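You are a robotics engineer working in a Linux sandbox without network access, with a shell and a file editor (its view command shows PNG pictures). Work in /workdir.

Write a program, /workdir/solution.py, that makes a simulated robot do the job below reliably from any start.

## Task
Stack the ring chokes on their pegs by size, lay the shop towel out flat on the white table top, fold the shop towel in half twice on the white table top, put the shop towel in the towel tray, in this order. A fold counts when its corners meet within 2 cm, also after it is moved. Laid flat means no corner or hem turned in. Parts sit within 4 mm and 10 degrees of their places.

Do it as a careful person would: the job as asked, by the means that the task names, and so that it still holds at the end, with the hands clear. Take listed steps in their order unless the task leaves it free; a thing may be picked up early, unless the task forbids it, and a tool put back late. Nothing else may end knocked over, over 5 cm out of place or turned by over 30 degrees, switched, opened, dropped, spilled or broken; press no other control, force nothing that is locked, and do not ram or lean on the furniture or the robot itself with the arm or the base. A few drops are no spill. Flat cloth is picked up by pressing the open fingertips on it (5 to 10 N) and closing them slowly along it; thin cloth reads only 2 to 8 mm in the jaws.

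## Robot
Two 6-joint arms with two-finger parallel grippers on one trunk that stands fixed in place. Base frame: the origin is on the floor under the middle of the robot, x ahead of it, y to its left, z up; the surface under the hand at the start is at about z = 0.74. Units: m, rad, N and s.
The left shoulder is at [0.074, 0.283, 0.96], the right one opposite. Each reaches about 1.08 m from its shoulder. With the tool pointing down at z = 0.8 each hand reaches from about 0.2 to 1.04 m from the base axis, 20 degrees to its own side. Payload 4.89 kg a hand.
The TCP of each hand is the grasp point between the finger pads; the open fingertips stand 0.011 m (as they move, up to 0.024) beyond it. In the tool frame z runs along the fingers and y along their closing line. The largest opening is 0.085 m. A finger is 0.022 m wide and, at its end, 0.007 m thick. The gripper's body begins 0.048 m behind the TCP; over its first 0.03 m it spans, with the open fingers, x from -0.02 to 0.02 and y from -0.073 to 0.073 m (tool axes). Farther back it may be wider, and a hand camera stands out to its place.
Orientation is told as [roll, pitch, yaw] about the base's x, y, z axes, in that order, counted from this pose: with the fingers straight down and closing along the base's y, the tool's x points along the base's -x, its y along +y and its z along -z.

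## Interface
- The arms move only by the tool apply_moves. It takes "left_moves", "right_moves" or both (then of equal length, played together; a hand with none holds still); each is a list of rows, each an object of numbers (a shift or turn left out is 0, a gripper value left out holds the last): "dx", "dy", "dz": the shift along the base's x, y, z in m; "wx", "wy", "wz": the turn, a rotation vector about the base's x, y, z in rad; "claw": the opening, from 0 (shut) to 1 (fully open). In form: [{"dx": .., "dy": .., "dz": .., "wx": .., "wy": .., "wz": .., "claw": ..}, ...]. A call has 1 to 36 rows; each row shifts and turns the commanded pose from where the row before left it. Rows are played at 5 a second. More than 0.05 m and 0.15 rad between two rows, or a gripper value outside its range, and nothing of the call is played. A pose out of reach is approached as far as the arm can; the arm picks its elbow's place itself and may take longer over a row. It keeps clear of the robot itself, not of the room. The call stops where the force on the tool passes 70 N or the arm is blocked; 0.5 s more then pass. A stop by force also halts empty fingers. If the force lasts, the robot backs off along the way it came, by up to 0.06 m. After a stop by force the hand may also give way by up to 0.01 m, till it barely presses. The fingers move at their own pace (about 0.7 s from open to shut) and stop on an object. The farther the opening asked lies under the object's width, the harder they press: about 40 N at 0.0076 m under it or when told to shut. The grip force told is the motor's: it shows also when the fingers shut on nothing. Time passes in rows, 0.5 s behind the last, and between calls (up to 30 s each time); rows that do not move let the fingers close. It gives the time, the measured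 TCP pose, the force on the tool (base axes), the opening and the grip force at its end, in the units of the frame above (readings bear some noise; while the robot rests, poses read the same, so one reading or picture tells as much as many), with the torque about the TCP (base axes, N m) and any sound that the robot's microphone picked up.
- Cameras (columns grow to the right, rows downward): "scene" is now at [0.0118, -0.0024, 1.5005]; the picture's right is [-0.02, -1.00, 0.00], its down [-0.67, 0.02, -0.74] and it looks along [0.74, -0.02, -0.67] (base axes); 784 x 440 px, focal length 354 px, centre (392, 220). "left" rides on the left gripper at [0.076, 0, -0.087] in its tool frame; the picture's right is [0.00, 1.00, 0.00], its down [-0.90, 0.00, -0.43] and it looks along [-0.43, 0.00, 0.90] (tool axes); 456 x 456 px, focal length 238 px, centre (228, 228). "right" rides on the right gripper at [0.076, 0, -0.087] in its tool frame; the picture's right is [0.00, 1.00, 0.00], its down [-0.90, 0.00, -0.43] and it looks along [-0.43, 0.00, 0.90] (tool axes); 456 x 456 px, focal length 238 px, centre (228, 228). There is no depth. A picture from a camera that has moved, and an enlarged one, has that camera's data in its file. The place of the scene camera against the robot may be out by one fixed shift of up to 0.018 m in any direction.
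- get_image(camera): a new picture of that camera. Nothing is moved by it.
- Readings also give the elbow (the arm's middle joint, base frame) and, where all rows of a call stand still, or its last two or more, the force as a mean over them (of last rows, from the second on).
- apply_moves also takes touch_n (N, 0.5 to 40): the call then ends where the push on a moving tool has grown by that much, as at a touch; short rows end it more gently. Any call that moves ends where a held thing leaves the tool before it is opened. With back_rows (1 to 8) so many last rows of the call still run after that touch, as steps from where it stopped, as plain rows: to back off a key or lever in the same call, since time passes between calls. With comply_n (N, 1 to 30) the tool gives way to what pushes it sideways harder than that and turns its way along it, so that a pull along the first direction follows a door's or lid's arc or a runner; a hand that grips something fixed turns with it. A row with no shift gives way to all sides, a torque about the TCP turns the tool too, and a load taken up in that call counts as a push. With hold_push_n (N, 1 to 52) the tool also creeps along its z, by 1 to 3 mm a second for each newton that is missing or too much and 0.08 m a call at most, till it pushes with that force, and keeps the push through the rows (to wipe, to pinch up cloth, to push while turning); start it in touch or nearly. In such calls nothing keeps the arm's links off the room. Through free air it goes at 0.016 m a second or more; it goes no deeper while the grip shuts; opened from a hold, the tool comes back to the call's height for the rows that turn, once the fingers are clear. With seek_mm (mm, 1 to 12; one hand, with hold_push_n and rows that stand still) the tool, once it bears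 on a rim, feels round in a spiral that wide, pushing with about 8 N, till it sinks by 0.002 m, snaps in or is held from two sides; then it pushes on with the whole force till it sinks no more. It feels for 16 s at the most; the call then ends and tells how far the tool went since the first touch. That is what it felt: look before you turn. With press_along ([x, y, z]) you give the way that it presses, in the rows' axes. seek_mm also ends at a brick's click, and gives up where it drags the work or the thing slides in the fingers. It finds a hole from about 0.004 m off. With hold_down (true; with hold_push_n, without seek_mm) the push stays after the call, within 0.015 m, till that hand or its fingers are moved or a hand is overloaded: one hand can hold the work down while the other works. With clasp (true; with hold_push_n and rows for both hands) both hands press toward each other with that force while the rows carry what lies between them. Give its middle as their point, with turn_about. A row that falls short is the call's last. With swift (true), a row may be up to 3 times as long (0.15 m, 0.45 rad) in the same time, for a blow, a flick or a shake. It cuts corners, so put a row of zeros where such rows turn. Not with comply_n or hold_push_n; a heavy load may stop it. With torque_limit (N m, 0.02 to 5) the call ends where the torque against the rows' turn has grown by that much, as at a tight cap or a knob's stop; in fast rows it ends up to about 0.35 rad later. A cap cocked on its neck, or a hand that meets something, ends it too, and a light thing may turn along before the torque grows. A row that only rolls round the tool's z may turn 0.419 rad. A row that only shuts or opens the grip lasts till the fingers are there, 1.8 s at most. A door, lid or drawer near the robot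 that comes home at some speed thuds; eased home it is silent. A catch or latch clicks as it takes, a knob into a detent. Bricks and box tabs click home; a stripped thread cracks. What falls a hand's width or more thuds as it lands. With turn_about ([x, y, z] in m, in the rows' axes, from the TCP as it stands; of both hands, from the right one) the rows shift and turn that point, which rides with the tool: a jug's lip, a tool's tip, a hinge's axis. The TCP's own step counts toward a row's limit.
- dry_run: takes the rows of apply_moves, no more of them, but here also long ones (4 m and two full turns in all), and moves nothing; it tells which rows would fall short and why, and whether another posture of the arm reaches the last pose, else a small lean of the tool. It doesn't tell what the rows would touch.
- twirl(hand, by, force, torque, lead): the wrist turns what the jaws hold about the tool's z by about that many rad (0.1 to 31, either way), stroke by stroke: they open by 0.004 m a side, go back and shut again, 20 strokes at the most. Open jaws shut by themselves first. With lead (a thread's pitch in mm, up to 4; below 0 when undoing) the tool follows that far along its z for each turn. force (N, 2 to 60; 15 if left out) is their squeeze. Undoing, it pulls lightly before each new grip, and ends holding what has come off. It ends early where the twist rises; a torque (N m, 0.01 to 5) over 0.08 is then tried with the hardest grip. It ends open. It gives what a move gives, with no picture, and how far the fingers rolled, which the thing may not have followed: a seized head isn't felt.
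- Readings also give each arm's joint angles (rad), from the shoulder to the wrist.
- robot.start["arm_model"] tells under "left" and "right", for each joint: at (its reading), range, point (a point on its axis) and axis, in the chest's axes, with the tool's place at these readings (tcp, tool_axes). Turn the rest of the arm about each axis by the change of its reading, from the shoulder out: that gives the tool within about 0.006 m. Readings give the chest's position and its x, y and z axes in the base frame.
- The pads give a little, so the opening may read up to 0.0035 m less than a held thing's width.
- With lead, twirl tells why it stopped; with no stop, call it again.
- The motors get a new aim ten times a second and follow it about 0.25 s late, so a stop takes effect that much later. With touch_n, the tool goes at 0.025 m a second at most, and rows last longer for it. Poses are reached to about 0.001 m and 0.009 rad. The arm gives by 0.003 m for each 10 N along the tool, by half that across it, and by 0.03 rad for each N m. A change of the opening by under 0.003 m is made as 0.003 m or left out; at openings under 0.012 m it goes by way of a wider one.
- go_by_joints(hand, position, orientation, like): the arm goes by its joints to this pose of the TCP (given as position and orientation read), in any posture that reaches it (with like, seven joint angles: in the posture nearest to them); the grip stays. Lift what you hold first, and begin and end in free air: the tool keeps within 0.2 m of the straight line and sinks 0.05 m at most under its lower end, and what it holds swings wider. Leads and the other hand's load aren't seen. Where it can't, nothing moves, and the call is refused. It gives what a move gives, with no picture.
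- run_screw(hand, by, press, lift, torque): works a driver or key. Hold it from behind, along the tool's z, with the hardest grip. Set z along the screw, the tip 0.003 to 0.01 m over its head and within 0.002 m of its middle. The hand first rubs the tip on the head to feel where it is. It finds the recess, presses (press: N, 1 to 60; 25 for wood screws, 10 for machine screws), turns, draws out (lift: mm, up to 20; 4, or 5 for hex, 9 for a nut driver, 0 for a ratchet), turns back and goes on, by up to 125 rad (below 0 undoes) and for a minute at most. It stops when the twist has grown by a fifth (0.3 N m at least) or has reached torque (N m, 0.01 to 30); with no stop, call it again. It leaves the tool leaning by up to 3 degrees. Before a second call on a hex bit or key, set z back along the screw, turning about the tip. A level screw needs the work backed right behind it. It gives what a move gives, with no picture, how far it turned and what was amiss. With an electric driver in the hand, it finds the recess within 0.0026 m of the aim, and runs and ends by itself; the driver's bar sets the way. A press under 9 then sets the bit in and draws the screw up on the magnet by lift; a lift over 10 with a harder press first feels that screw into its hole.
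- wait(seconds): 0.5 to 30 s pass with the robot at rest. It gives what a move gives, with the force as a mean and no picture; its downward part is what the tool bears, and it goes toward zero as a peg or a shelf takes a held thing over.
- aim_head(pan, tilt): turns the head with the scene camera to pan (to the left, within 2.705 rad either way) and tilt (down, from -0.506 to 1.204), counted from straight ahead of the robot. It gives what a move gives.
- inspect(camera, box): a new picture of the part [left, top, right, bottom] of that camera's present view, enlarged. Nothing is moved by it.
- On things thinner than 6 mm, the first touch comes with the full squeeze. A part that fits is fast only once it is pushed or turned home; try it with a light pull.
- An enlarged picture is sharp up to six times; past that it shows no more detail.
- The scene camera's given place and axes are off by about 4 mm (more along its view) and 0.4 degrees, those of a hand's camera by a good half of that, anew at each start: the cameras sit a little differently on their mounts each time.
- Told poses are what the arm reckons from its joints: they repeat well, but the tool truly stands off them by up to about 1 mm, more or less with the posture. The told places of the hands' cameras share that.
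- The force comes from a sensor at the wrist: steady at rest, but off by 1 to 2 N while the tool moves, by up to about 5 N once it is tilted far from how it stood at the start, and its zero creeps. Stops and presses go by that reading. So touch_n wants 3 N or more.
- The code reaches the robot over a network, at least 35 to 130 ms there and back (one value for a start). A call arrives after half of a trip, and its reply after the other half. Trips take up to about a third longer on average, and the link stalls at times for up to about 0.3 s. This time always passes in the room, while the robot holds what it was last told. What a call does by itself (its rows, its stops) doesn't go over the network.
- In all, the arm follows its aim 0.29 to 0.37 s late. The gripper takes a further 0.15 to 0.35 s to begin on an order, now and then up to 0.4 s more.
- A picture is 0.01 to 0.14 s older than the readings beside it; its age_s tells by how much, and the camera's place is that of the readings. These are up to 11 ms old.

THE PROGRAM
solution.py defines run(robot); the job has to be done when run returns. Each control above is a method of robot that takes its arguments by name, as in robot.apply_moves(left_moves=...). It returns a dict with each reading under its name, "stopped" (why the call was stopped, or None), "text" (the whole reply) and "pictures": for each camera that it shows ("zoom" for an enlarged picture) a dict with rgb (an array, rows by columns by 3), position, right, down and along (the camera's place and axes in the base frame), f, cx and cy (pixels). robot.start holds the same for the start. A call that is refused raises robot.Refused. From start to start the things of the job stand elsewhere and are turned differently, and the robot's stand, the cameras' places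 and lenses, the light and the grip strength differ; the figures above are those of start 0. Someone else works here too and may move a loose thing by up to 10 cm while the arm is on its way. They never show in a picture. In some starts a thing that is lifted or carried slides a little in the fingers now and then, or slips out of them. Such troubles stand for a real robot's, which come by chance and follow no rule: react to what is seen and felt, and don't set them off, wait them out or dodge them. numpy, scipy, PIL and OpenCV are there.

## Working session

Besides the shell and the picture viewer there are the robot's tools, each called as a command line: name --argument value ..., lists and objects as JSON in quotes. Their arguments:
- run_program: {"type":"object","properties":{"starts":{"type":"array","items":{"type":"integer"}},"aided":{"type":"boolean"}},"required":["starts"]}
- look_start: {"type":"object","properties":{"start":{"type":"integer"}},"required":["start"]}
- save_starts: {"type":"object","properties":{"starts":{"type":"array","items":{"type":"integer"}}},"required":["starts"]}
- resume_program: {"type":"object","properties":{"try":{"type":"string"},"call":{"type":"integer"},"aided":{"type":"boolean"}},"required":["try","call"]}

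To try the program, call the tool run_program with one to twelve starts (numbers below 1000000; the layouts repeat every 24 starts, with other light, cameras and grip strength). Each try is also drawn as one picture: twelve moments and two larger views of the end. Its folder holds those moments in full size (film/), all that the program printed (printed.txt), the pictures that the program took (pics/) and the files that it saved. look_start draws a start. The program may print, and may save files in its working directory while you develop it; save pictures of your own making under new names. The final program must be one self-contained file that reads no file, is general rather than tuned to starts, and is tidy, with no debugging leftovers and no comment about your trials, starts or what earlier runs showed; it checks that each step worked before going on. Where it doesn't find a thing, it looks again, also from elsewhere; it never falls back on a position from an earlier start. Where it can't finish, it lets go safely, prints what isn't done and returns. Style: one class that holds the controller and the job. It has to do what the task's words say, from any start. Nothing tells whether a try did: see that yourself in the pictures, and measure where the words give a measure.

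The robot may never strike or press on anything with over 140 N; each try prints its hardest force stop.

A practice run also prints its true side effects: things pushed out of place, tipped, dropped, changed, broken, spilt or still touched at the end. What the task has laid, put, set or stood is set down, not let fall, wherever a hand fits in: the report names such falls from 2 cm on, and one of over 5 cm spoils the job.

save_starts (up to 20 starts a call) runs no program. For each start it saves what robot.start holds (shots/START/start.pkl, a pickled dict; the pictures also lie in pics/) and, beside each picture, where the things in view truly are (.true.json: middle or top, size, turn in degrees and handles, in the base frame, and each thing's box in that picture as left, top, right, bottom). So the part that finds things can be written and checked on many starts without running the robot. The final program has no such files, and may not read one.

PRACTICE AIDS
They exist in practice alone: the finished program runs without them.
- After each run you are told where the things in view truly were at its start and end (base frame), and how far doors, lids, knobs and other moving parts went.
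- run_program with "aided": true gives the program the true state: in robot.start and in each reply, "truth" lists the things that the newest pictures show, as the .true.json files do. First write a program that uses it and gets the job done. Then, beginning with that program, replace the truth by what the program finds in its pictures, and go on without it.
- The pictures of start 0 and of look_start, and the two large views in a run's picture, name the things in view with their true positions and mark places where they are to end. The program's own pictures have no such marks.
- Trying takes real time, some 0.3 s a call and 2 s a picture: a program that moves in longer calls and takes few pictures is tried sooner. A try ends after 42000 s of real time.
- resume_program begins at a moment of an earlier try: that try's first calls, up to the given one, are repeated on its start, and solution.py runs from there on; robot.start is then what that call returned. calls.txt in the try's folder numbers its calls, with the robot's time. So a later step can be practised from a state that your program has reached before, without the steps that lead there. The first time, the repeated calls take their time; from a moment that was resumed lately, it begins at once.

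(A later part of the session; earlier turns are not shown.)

View /workdir/dev/v.png

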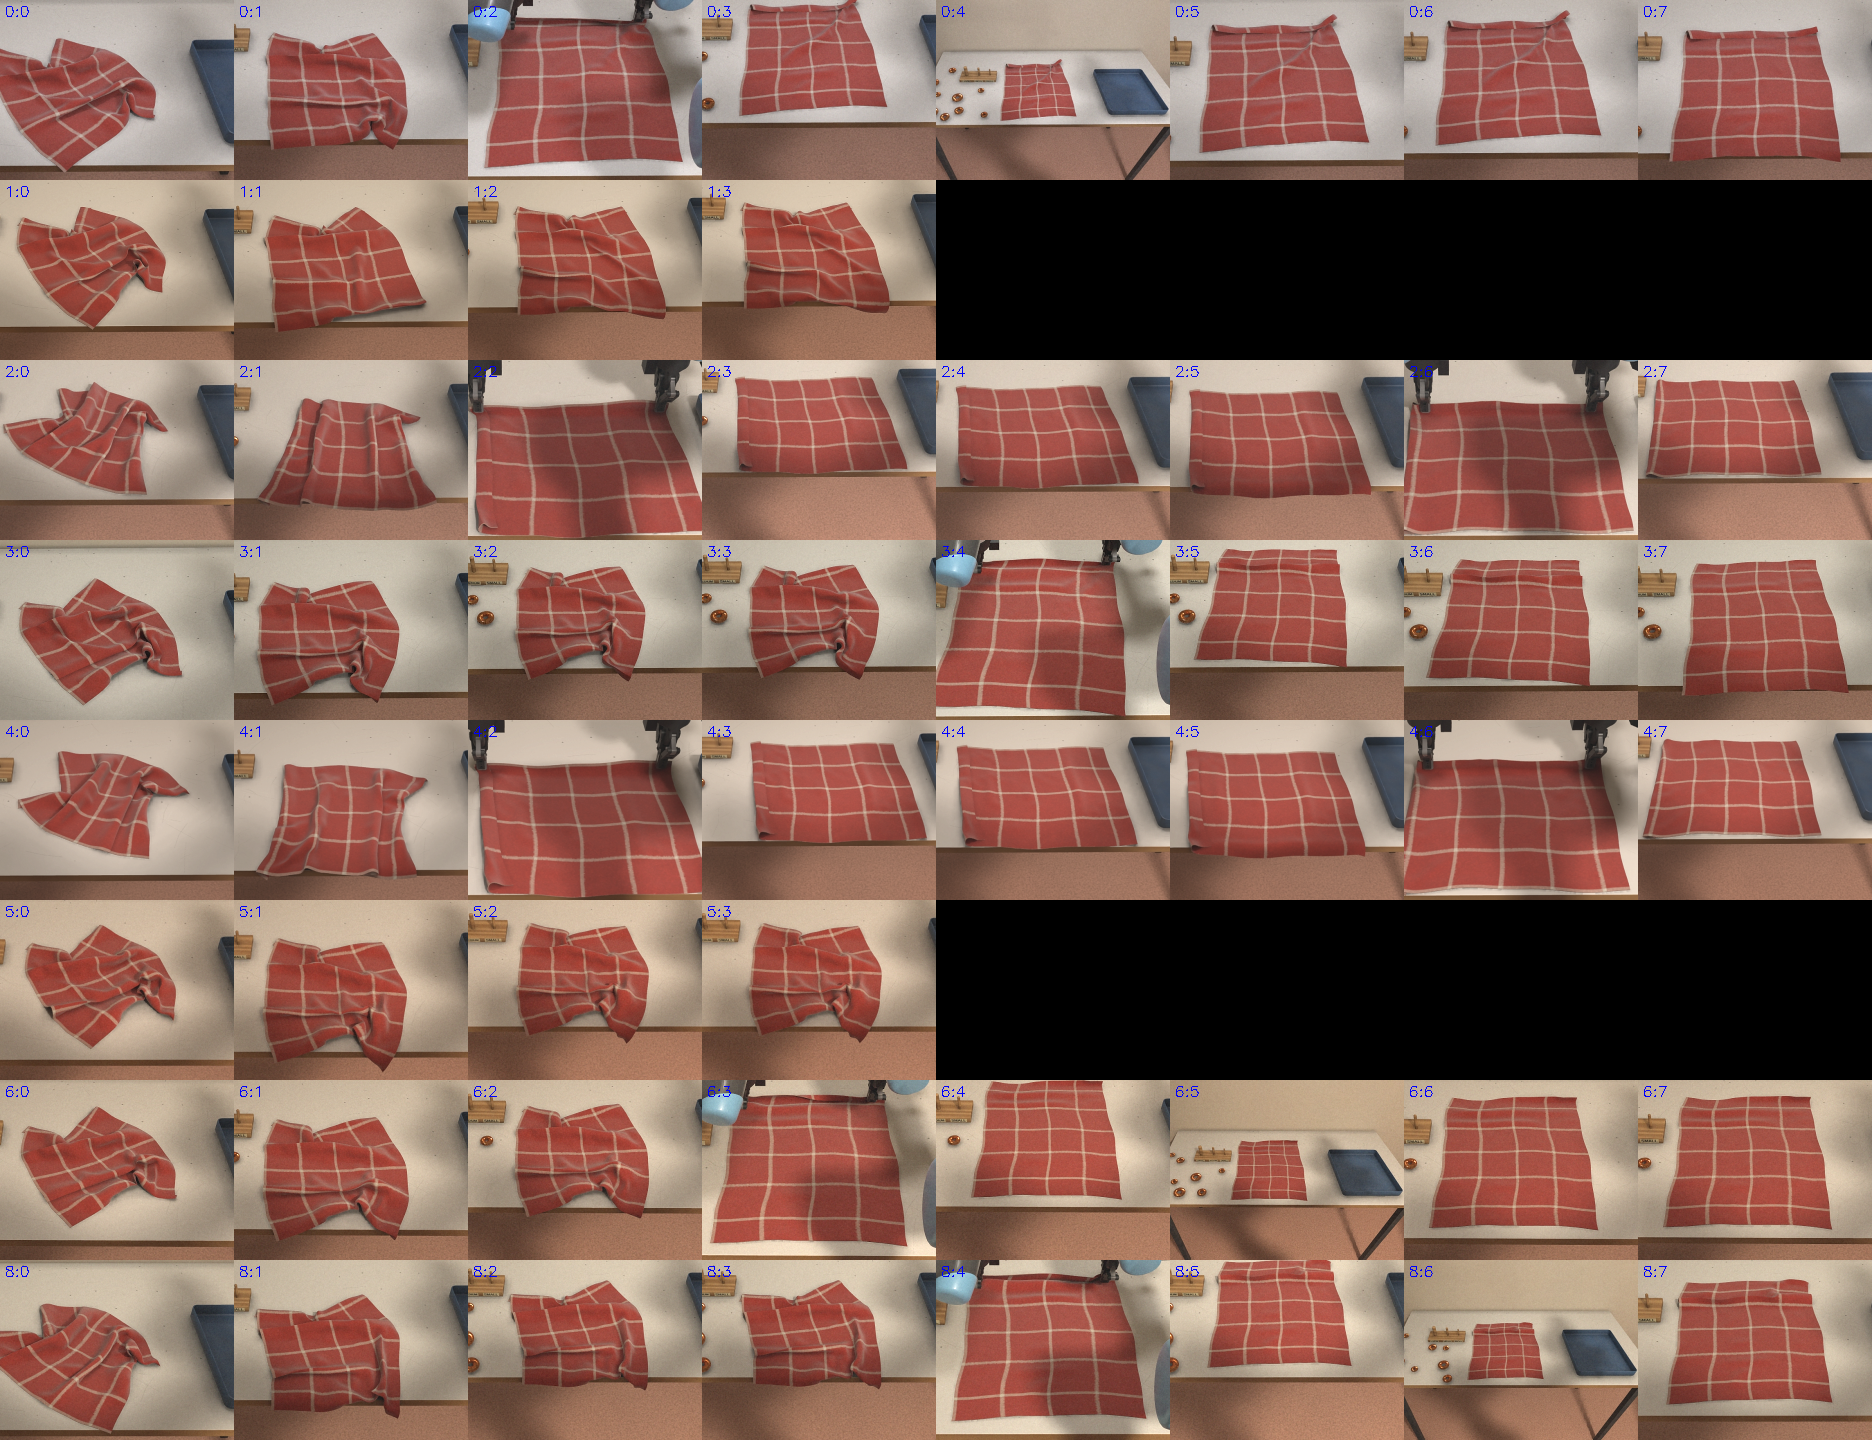

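```bash
cd /workdir; ls dev runs; wc -l dev/p_*.py
```

```text
dev:
base.py
cat.py
col.py
e1.py
e2.py
e3.py
e4.py
ik.py
kin.py
m0.png
m1.png
m_all.py
m_rings.py
mk.sh
mock.py
mont.py
off.py
old_towel_pinch.py
old_towel_q1.py
p_core.py
p_dev.py
p_head.py
p_rings.py
p_towel.py
sc.py
seq.py
sum1.py
t1.py
t10.py
t11.py
t12.py
t2.py
t3.py
t4.py
t5.py
t6.py
t7.py
t8.py
t9.py
tv.py
v.png
v2.png
x1.py
x2.py
x3.py
x4.py
x5.py
x6.py
x_base.py
x_base2.py
x_quick.py

runs:
003_start0
004_start0
005_start12
005_start3
005_start6
006_start10
006_start12
006_start16
006_start3
006_start6
006_start8
007_start1
007_start18
007_start23
007_start4
007_start9
008_start11
008_start18
008_start4
008_start9
009_start1
009_start15
009_start18
009_start23
009_start31
009_start4
009_start50
009_start53
010_start10
010_start12
010_start15
010_start16
010_start17
010_start3
010_start6
010_start8
011_start0
011_start10
011_start12
011_start15
011_start16
011_start17
011_start2
011_start3
011_start6
011_start8
012_start10
012_start12
012_start15
012_start16
012_start17
012_start3
012_start6
012_start8
013_start0
013_start1
013_start15
013_start2
013_start23
013_start3
013_start4
013_start5
013_start6
013_start8
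014_start3
015_start0
015_start1
015_start2
015_start3
015_start4
015_start5
015_start6
015_start8
016_start0
016_start1
016_start2
016_start3
016_start4
016_start5
016_start6
016_start8
017_start0
017_start1
017_start2
017_start3
017_start4
017_start5
017_start6
017_start8
  237 dev/p_core.py
   44 dev/p_dev.py
  201 dev/p_head.py
  392 dev/p_rings.py
  373 dev/p_towel.py
 1247 total
```

```bash
cd /workdir; cat dev/p_towel.py
```

```text
    # ---------------------------------------------------------------- seeing the towel

    @staticmethod
    def towel_in(view):
        """The towel in a top view, with its corners: near left, near right, far right, far left."""
        mask = cloth_mask(view)
        if not mask.any():
            return None
        outline = outline_of(view, mask)
        box = cv2.boxPoints(cv2.minAreaRect(outline.astype(np.float32)))
        angle = (bearing(box[1] - box[0]) + np.pi / 4) % (np.pi / 2) - np.pi / 4
        indices = [int((outline @ heading(angle + np.pi * (3 + 2 * k) / 4)).argmax()) for k in range(4)]
        corners = outline[indices]
        return SimpleNamespace(view=view, mask=mask, outline=outline, indices=indices, corners=corners,
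                               sides=np.linalg.norm(np.roll(corners, -1, axis=0) - corners, axis=1),
                               area=mask.sum() * view.cell ** 2, middle=view.xy[mask].mean(axis=0))

    def see_towel(self, height=0.002):
        """Look at the towel where it last lay; look over the whole table if it isn't all there."""
        for _ in range(3):
            if self.towel_spot is not None:
                pic = self.look_around("scene", self.towel_spot, 0.31)
                towel = self.towel_in(top_view(pic, self.towel_spot, 0.31, self.table_z + height, 0.001))
                if towel and np.abs(towel.outline - self.towel_spot).max() < 0.3:
                    self.towel_spot = towel.middle
                    return towel
            middle, half = self.table.mean(axis=0), np.ptp(self.table, axis=0) / 2 + 0.05
            towel = self.towel_in(top_view(self.look_around("scene", middle, half), middle, half, self.table_z, 0.002))
            self.towel_spot = (towel.outline.min(axis=0) + towel.outline.max(axis=0)) / 2 if towel else None
        raise RuntimeError("the shop towel was not found")

    @staticmethod
    def shape_errors(towel, length, width):
        """How far an outline is from a rectangle: in its sides, at its corners and along its hems."""
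        hull = cv2.convexHull(towel.outline.astype(np.float32))
        return SimpleNamespace(
            sides=towel.sides - (width, length, width, length), area=towel.area / (length * width),
            tips=np.array([missing_tip(towel.outline, index) for index in towel.indices]),
            dent=max(cv2.pointPolygonTest(hull, tuple(map(float, point)), True) for point in towel.outline[::5]))

    def lies_flat(self, towel):
        errors = self.shape_errors(towel, TOWEL_LENGTH, TOWEL_WIDTH)
        print("  shape", np.round(errors.sides * 1000), round(errors.area, 3), np.round(errors.tips * 1000), round(errors.dent * 1000), self.vs_towel(towel))  # DEV
        return (np.abs(errors.sides).max() < 0.02 and errors.area > 0.98
                and errors.tips.max() < 0.009 and errors.dent < 0.025)

    def see_tray(self):
        """The tray's middle, the way of its long side and its half sizes, at the rim."""
        middle, half = self.table.mean(axis=0), np.ptp(self.table, axis=0) / 2
        view = self.table_view(self.look_around("scene", middle, half), middle, half, self.table_z + 0.03, 0.002)
        parts = blobs(morph(is_blue(view.colours), cv2.MORPH_CLOSE, 3), 3000)
        if not parts:
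            raise RuntimeError("the towel tray was not found")
        box = cv2.boxPoints(cv2.minAreaRect(view.xy[parts[0]].astype(np.float32))).astype(float)
        short, long = sorted((box[1] - box[0], box[2] - box[1]), key=np.linalg.norm)
        return SimpleNamespace(middle=box.mean(axis=0), along=unit(long) * np.sign(long[0]), corners=box,
                               half=np.array([np.linalg.norm(long), np.linalg.norm(short)]) / 2)

    def see_workplace(self):
        """Find the tray and the table's near edge in front of the free room beside it."""
        self.park()
        self.tray = self.see_tray()
        middle, half = np.array([self.table[0, 0], self.lane(0.2)]), np.array([0.03, 0.3])
        view = top_view(self.look_around("scene", middle, half), middle, half, self.table_z, 0.0005)
        yellow = np.nanmedian(view.colours[..., 1], axis=1)
        self.edge = view.xy[np.flatnonzero(yellow > yellow.max() / 2)[-1], 0, 0] + view.cell / 2

    def feel_edge(self):
        """Touch the table's edge with a lower finger, beside the tray, where no cloth hangs."""
        y = self.tray.corners[:, 1].max()
        self.travel({"right": self.hem_pose("right", (self.edge - 0.012, y), -0.01)}, opening=HEM_OPENING, height=0.06)
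        if not self.move({"right": [self.shifted("right", (0.025, 0, 0))]}, step=0.002, touch_n=3):
            raise RuntimeError("the table's edge was not felt where it was seen")
        self.felt_edge = self.pose("right")[0] - self.hem_pose("right", (0, y), 0)[0]
        print("  felt", round(self.felt_edge, 4), round(self.edge, 4), self.force("right"))  # DEV
        self.felt_edge = 0.59  # DEV
        self.move({"right": [self.shifted("right", (-0.01, 0, 0))]}, rest=0)

    def lane(self, half_width):
        """Where, across the table, both hands best work on something so wide, clear of the peg board."""
        return min(0.0, self.board.middle[1] - self.board.half[1] - half_width - 0.035)

    # ---------------------------------------------------------------- sliding cloth

    def reaching(self, hand, pose, direction=None):
        reached = self.within_reach(hand, pose, direction)
        if reached is None:
            raise RuntimeError(f"{np.round(pose[:3], 2)} is out of the {hand} hand's reach")
        return reached

    def drag(self, spots, pivot, stages):
        """Press fingertips on the towel and slide it so that a pivot passes (place, turn) stages.

        Two hands press with shut fingers; one hand alone spreads its fingers, to steer the cloth.
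        """
        opening = 0 if len(spots) > 1 else FULL_OPENING
        places, turns = np.array([pivot] + [place for place, _ in stages]), [0] + [turn for _, turn in stages]
        rows = np.maximum(np.linalg.norm(np.diff(places, axis=0), axis=1) / 0.015, np.abs(np.diff(turns)) / 0.07)
        marks = np.r_[0, np.cumsum(np.ceil(rows + 1e-6))]
        steps = np.transpose([np.interp(np.arange(marks[-1] + 1), marks, part) for part in (*places.T, turns)])
        paths = {}
        for hand, spot in spots.items():
            yaw, lean = -SIDE[hand] * np.pi / 2 * (not opening) - turns[-1] / 2, (0, 0)
            tips = [(np.r_[step[:2] + turned(spot - pivot, step[2]), self.table_z + 0.005], yaw + step[2]) for step in steps]
            for tip in tips:
                lean = self.reaching(hand, pose_at(*tip, lean))[4:]
            paths[hand] = np.array([pose_at(*tip, lean, tip_length(max(opening, 0.013))) for tip in tips])
        self.park([hand for hand in HANDS if hand not in spots])
        self.travel({hand: self.reaching(hand, path[0] + (0, 0, 0.03, 0, 0, 0)) for hand, path in paths.items()},
                    opening=opening, height=0.07)
        self.move({hand: path[:1] for hand, path in paths.items()}, step=0.01, rest=0)
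        press = dict(hold_push_n=self.P.get('push', 5), press_along=DOWN)
        self.play({hand: [{}] * 6 for hand in spots}, **press)
        print("  press", self.state(spots), [round(self.force(h)[2], 1) for h in spots])  # DEV
        for _ in range(3):
            done = min(np.linalg.norm((path - self.pose(hand)) * (1, 1, 0, 0.1, 0, 0), axis=1).argmin()
                       for hand, path in paths.items())
            for hand, path in paths.items():
                path[:, 2] = self.pose(hand)[2]
            if "left the tool" not in (self.move({hand: path[done:] for hand, path in paths.items()}, rest=2, **press) or ""):
                break
        print("  slid", self.state(spots), self.now["stopped"])  # DEV
        self.move({hand: [self.reaching(hand, self.shifted(hand, (0, 0, 0.03)))] for hand in spots}, step=0.015, rest=0)
        self.park()

    @staticmethod
    def inside(towel, depth):
        """The points of the towel that lie at least so far within its outline."""
        return towel.view.xy[ndimage.distance_transform_edt(towel.mask) * towel.view.cell > depth]

    def turn_towel(self, towel, turn, depth):
        """Turn the towel on the table, with the hands pressed on it near two opposite corners."""
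        middle, inner = towel.corners.mean(axis=0), self.inside(towel, depth)
        radius = np.linalg.norm(towel.outline - middle, axis=1).max()
        room = np.array([self.edge + radius + 0.015, self.lane(radius - 0.025)])
        spots = {hand: inner[np.linalg.norm(inner - towel.corners[corner], axis=1).argmin()]
                 for hand, corner in zip(HANDS, (0, 2) if turn < 0 else (3, 1))}
        self.drag(spots, middle, [(room, 0), (room, turn)])

    @staticmethod
    def facing(towel, side):
        """The turn that brings a side (0 near, 1 right, 2 far, 3 left) round to face the robot."""
        way = towel.corners[side] - towel.corners[(side + 1) % 4]
        return (np.pi / 2 - bearing(way) + np.pi + 0.8) % (2 * np.pi) - np.pi - 0.8

    @staticmethod
    def hem_spots(towel, parts):
        """The points of the near hem at some distances from its left end; below zero, from its right end."""
        hem = np.roll(towel.outline, -towel.indices[0], axis=0)[:(towel.indices[1] - towel.indices[0]) % len(towel.outline)]
        way = unit(towel.corners[1] - towel.corners[0])
        marks = [towel.corners[int(part < 0)] @ way + part for part in parts]
        return [hem[np.argsort(np.abs(hem @ way - mark))[:12]].mean(axis=0) for mark in marks]

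    def overhangs(self, spots):
        return all(abs(self.edge - OVERHANG - spot[0]) < 0.008 for spot in spots)

    def bring_hem_over(self, height):
        """Tow the towel by its near corners till they stand out past the table's edge."""
        for _ in range(4):
            towel = self.see_towel(height)
            ends = self.hem_spots(towel, (MARGIN, -MARGIN))
            print("  ends", np.round(np.ravel(ends) * 1000), self.vs_towel(towel))  # DEV
            if self.overhangs(ends):
                return towel
            inward = -left_of(unit(ends[0] - ends[1]))
            inner = self.inside(towel, 0.016)
            inner = inner[(inner - ends[0]) @ inward > OVERHANG + 0.012]
            spots = {hand: inner[np.linalg.norm(inner - end - 0.035 * inward, axis=1).argmin()]
                     for hand, end in zip(HANDS, ends)}
            middle = np.mean(ends, axis=0)
            y = self.lane(gap(*ends) / 2 + MARGIN)
            y = np.clip(middle[1], y - 0.03, y) if middle[0] > self.edge else middle[1]
            self.drag(spots, middle, [((self.edge - OVERHANG, y), -bearing(inward))])
        raise RuntimeError("the shop towel could not be slid to the table's edge")

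    def bring_end_over(self, way, height):
        """With one hand, turn the folded towel till the end that lies some way stands out past the table's edge."""
        for _ in range(4):
            towel = self.see_towel(height)
            ends = (towel.corners + np.roll(towel.corners, -1, axis=0)) / 2
            middle = towel.corners.mean(axis=0)
            side = ((ends - middle) @ way / np.linalg.norm(ends - middle, axis=1)).argmax()
            end, turn = ends[side], self.facing(towel, side)
            print("  end", np.round(end * 1000), round(turn, 3), self.vs_towel(), np.round(towel.corners * 1000).astype(int).tolist())  # DEV
            if self.overhangs([end]) and abs(turn) < 0.08:
                return towel
            y = self.tray.corners[:, 1].max() + 0.2
            stages = [(np.array([self.edge - OVERHANG, y]) + turned(middle - end, turn), turn)]
            if abs(turn) > 0.3:
                room = np.array([self.edge + np.linalg.norm(towel.corners - middle, axis=1).max() + 0.02, y])
                stages = [(room, 0), (room, turn)] + stages
            self.drag({"right": middle}, middle, stages)
            way = np.array([-1, 0])
        raise RuntimeError("the folded towel could not be slid to the table's edge")

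    # ---------------------------------------------------------------- holding cloth

    def holds_cloth(self, hands):
        return all(0.0003 < self.opening(hand) < 0.02 for hand in hands)

    def hem_pose(self, hand, spot, height):
        """The open hand, leaned to take a hem, with its lower fingertip at some height over a spot."""
        middle = np.r_[spot, self.table_z + height] + HEM_OPENING / 2 * np.array([np.cos(HEM_LEAN), 0, np.sin(HEM_LEAN)])
        return pose_at(middle, -SIDE[hand] * np.pi / 2, (HEM_LEAN, 0), tip_length(HEM_OPENING))

    def work_jaws(self, hands, opening, axes=(1, 1, 1)):
        """Open or shut the jaws while, along some axes, the lower fingertips keep their places."""
        rows, goals = {}, {}
        for hand in hands:
            pose, before = self.pose(hand), self.opening(hand)
            closing = turn_of(pose).apply([0, 1, 0])
            shift = closing * np.sign(closing[0] + closing[2]) * (opening - before) / 2
            shift = (shift - finger_axis(pose) * (tip_length(max(opening, 0.013)) - tip_length(max(before, 0.013)))) * axes
            goals[hand] = [self.shifted(hand, shift)]
            rows[hand] = [dict(zip(ROW_KEYS, map(float, shift / 6)), claw=float(width / FULL_OPENING))
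                          for width in np.linspace(before, opening, 7)[1:]]
        if self.play(rows):
            self.move(goals, step=0.01)

    def take_hem(self, spots):
        """Lift an overhanging hem on the lower fingers and shut the upper ones on it; tells whether all hold it."""
        def poses(*marks):
            return {hand: [self.hem_pose(hand, (self.felt_edge + x, spot[1]), height) for x, height in marks]
                    for hand, spot in spots.items()}

        self.travel({hand: path[0] for hand, path in poses((-0.04, -0.03)).items()}, opening=HEM_OPENING, height=0.06)
        if self.move(poses((-0.005, -0.03), (-0.004, 0.005), (self.P.get('deep', 0.002), 0.008)), step=0.008):
            return False
        self.work_jaws(spots, 0)
        self.grip(spots, 0)
        for hand in spots: self.look_around(hand, self.tip(hand), 0.06)  # DEV
        print("  take", self.state(spots), self.vs_towel())  # DEV
        return self.holds_cloth(spots)

    def drop_hem(self, hands):
        """Give up a take: open the fingers and draw them back from the table's edge."""
        self.grip(hands, HEM_OPENING)
        self.move({hand: [self.shifted(hand, (-0.04, 0, 0))] for hand in hands}, step=0.01, rest=0)
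        self.park()

    def lead(self, paths, step=0.03, rest=1):
        """Carry cloth with the fingertips through (point, yaw, lean) marks; tells whether it is still held."""
        poses = {hand: [self.reaching(hand, pose_at(*mark), np.array([1, 0])) for mark in marks]
                 for hand, marks in paths.items()}
        return not self.move(poses, step=step, rest=rest) and self.holds_cloth(paths)

    def let_go(self, hands):
        """Open the fingers low over the cloth, so that the hem sinks forward, and draw them back."""
        self.work_jaws(hands, self.P.get('w', 0.06), (0, 0, 1))
        self.move({hand: [self.shifted(hand, -0.04 * finger_axis(self.pose(hand)))] for hand in hands}, step=0.015, rest=0)
        self.park()

    def put_down(self, hands):
        print("  put down", self.state(hands))  # DEV
        self.lead({hand: [(np.r_[self.tip(hand)[:2], self.table_z + 0.01], self.pose(hand)[3], (0, 0))] for hand in hands})
        self.let_go(hands)

    # ---------------------------------------------------------------- laying the towel flat

    def span(self):
        return gap(self.tip("left")[:2], self.tip("right")[:2])

    def abreast(self, marks, y, span):
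        """The paths of two hands that hold a hem across the table, from (x, height, lean) marks."""
        return {hand: [((x, y + side * span / 2, self.table_z + height), -side * np.pi / 2, (lean, 0))
                       for x, height, lean in marks] for hand, side in SIDE.items()}

    def draw_taut(self):
        """Part the hands till the hem between them is just taut; tells whether both still hold it."""
        def pull():
            self.play({hand: [{}] * 3 for hand in HANDS})
            return (self.force("right") - self.force("left")) @ across / 2

        def part(distance, **options):
            self.move({hand: [self.shifted(hand, side * distance / 2 * across)] for hand, side in SIDE.items()},
                      step=0.0025, rest=0, **options)

        across = np.r_[unit((self.tip("left") - self.tip("right"))[:2]), 0]
        slack = np.clip(pull(), -1, 1)
        for _ in range(6):
            part(TOWEL_LENGTH + 0.02 - self.span(), touch_n=3)
            tension = pull() - slack
            print("  taut", round(self.span(), 4), round(tension, 1), round(slack, 1))  # DEV
            if tension > 1.2 or not self.holds_cloth(HANDS) or self.span() > TOWEL_LENGTH + 0.015:
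                break
        part(-np.clip(0.006 * np.log(max(tension, 1.5) / 1.5), 0, 0.02))
        return self.holds_cloth(HANDS)

    def spread_towel(self):
        """Hang the towel from its two near corners and trail it onto the table, away from the robot."""
        towel = self.bring_hem_over(0.002)
        if not self.take_hem(dict(zip(HANDS, self.hem_spots(towel, (MARGIN, -MARGIN))))):
            return self.drop_hem(HANDS)
        y = (self.tip("left") + self.tip("right"))[1] / 2
        lifted = self.abreast([(self.edge + 0.005, 0.035, 0.8), (self.edge + 0.03, 0.08, 0)], y, self.span() - 0.005)
        if not (self.lead(lifted) and self.draw_taut()):
            return self.put_down(HANDS)
        span, y = self.span(), self.lane(self.span() / 2 + MARGIN)
        drop = (TOWEL_LENGTH if span < TOWEL_WIDTH else TOWEL_WIDTH) - BITE
        end = self.edge + 0.015 + drop
        start = end - drop - self.P.get('back', 0.06)
        held = self.lead(self.abreast([(self.edge + 0.04, drop + 0.04, 0), (start, drop + 0.04, 0)], y, span), step=0.04, rest=3)
        print("  hang", self.state(HANDS))  # DEV
        marks = [(start + part * drop, height * drop + 0.012, 0) for part, height in TRAIL] + [(end, self.P.get('h', 0.01), 0)]
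        if not (held and self.lead(self.abreast(marks, y, span))):
            return self.put_down(HANDS)
        self.look_around("scene", (0.85, y), 0.27); print("  laid", self.state(HANDS), self.vs_towel())  # DEV
        self.let_go(HANDS)

    def lay_flat(self):
        """Spread the towel by a short hem till it is seen to lie flat, with its long sides pointing away."""
        for _ in range(self.P.get('passes', 6)):
            towel = self.see_towel()
            if self.lies_flat(towel):
                return towel
            side = (np.abs(towel.sides - TOWEL_WIDTH) + (0, 0.05, 1, 0.09)).argmin()
            if side:
                self.turn_towel(towel, self.facing(towel, side) * self.P.get('part', 1), 0.02)
            self.spread_towel()
        print("ERR not flat")  # DEV
        towel = self.see_towel(); self.lies_flat(towel)  # DEV
        return towel

    # ---------------------------------------------------------------- folding

    def fold(self, lengths, height):
        """Lay the near corners on the far ones, which lie so far from them; tells whether they were carried over."""
        towel = self.bring_hem_over(height)
        if not self.take_hem(dict(zip(HANDS, self.hem_spots(towel, (MARGIN, -MARGIN))))):
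            self.drop_hem(HANDS)
            return False
        paths = {}
        for hand, near, far, length in zip(HANDS, towel.corners[:2], towel.corners[:1:-1], lengths):
            start, side = self.tip(hand)[:2], unit(far - near)
            radius = (far - start) @ side - length / 2
            end = start + (2 * radius - self.P.get('short', 0.004)) * side
            paths[hand] = [(np.r_[start + part * (end - start), self.table_z + height + self.P.get('h', 0.01) + rise * radius * self.P.get('arch', 1)],
                            self.pose(hand)[3], (lean, 0)) for part, rise, lean in ARCH]
            print("  bite", round((length / 2 - radius) * 1000), np.round(end * 1000))  # DEV
        if not self.lead(paths):
            self.put_down(HANDS)
            return False
        self.look_around("scene", towel.corners[2:].mean(axis=0), 0.22); print("  over", self.state(HANDS), self.vs_towel())  # DEV
        self.let_go(HANDS)
        return True

    def put_in_tray(self, packet, middle):
        """Take the folded towel by its near end and trail it into the tray."""
        if not self.take_hem({"right": self.hem_spots(packet, [packet.sides[0] * self.P.get('m3', 0.5)])[0]}):
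            self.drop_hem(["right"])
            return False
        start, length, flip = self.tip("right")[:2], packet.sides[[1, 3]].mean(), self.P.get('flip', 1)
        drop = length - BITE
        middle = middle + (0, start[1] - packet.middle[1])
        first = middle - (flip * length / 2, 0)
        marks = [(np.r_[start, self.table_z + 0.04], np.pi / 2, (0.8, 0)),
                 (np.r_[start + (0.05, 0), self.table_z + 0.11], np.pi / 2, (0.2, 0)),
                 (np.r_[start + (0.14, 0), self.table_z + drop + 0.07], np.pi / 2, (0, 0)),
                 (np.r_[first, self.table_z + drop + 0.07], np.pi / 2, (0, 0))]
        held = self.lead({"right": marks}, rest=3)
        self.look_around("scene", first, 0.2, 0.85); self.look_around("right", first, 0.15, 0.85); print("  hang", self.state(["right"]), self.vs_towel())  # DEV
        marks = [(np.r_[first + (flip * drop * part, 0), self.table_z + height * drop + 0.018], np.pi / 2,
                  ((flip < 0) * 0.5 * min(1, 2 * part), 0)) for part, height in TRAIL]
        if not (held and self.lead({"right": marks}, step=0.02)):
            self.put_down(["right"])
            return False
        self.look_around("scene", middle, 0.17); print("  over", self.state(["right"]), self.vs_towel())  # DEV
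        if flip < 0:
            self.grip(["right"], 0.02); self.move({"right": [self.shifted("right", (-0.02, 0, 0.003)), self.shifted("right", (-0.035, 0, 0.04))]}, step=0.008); self.park()
            return True
        self.let_go(["right"])
        return True
```

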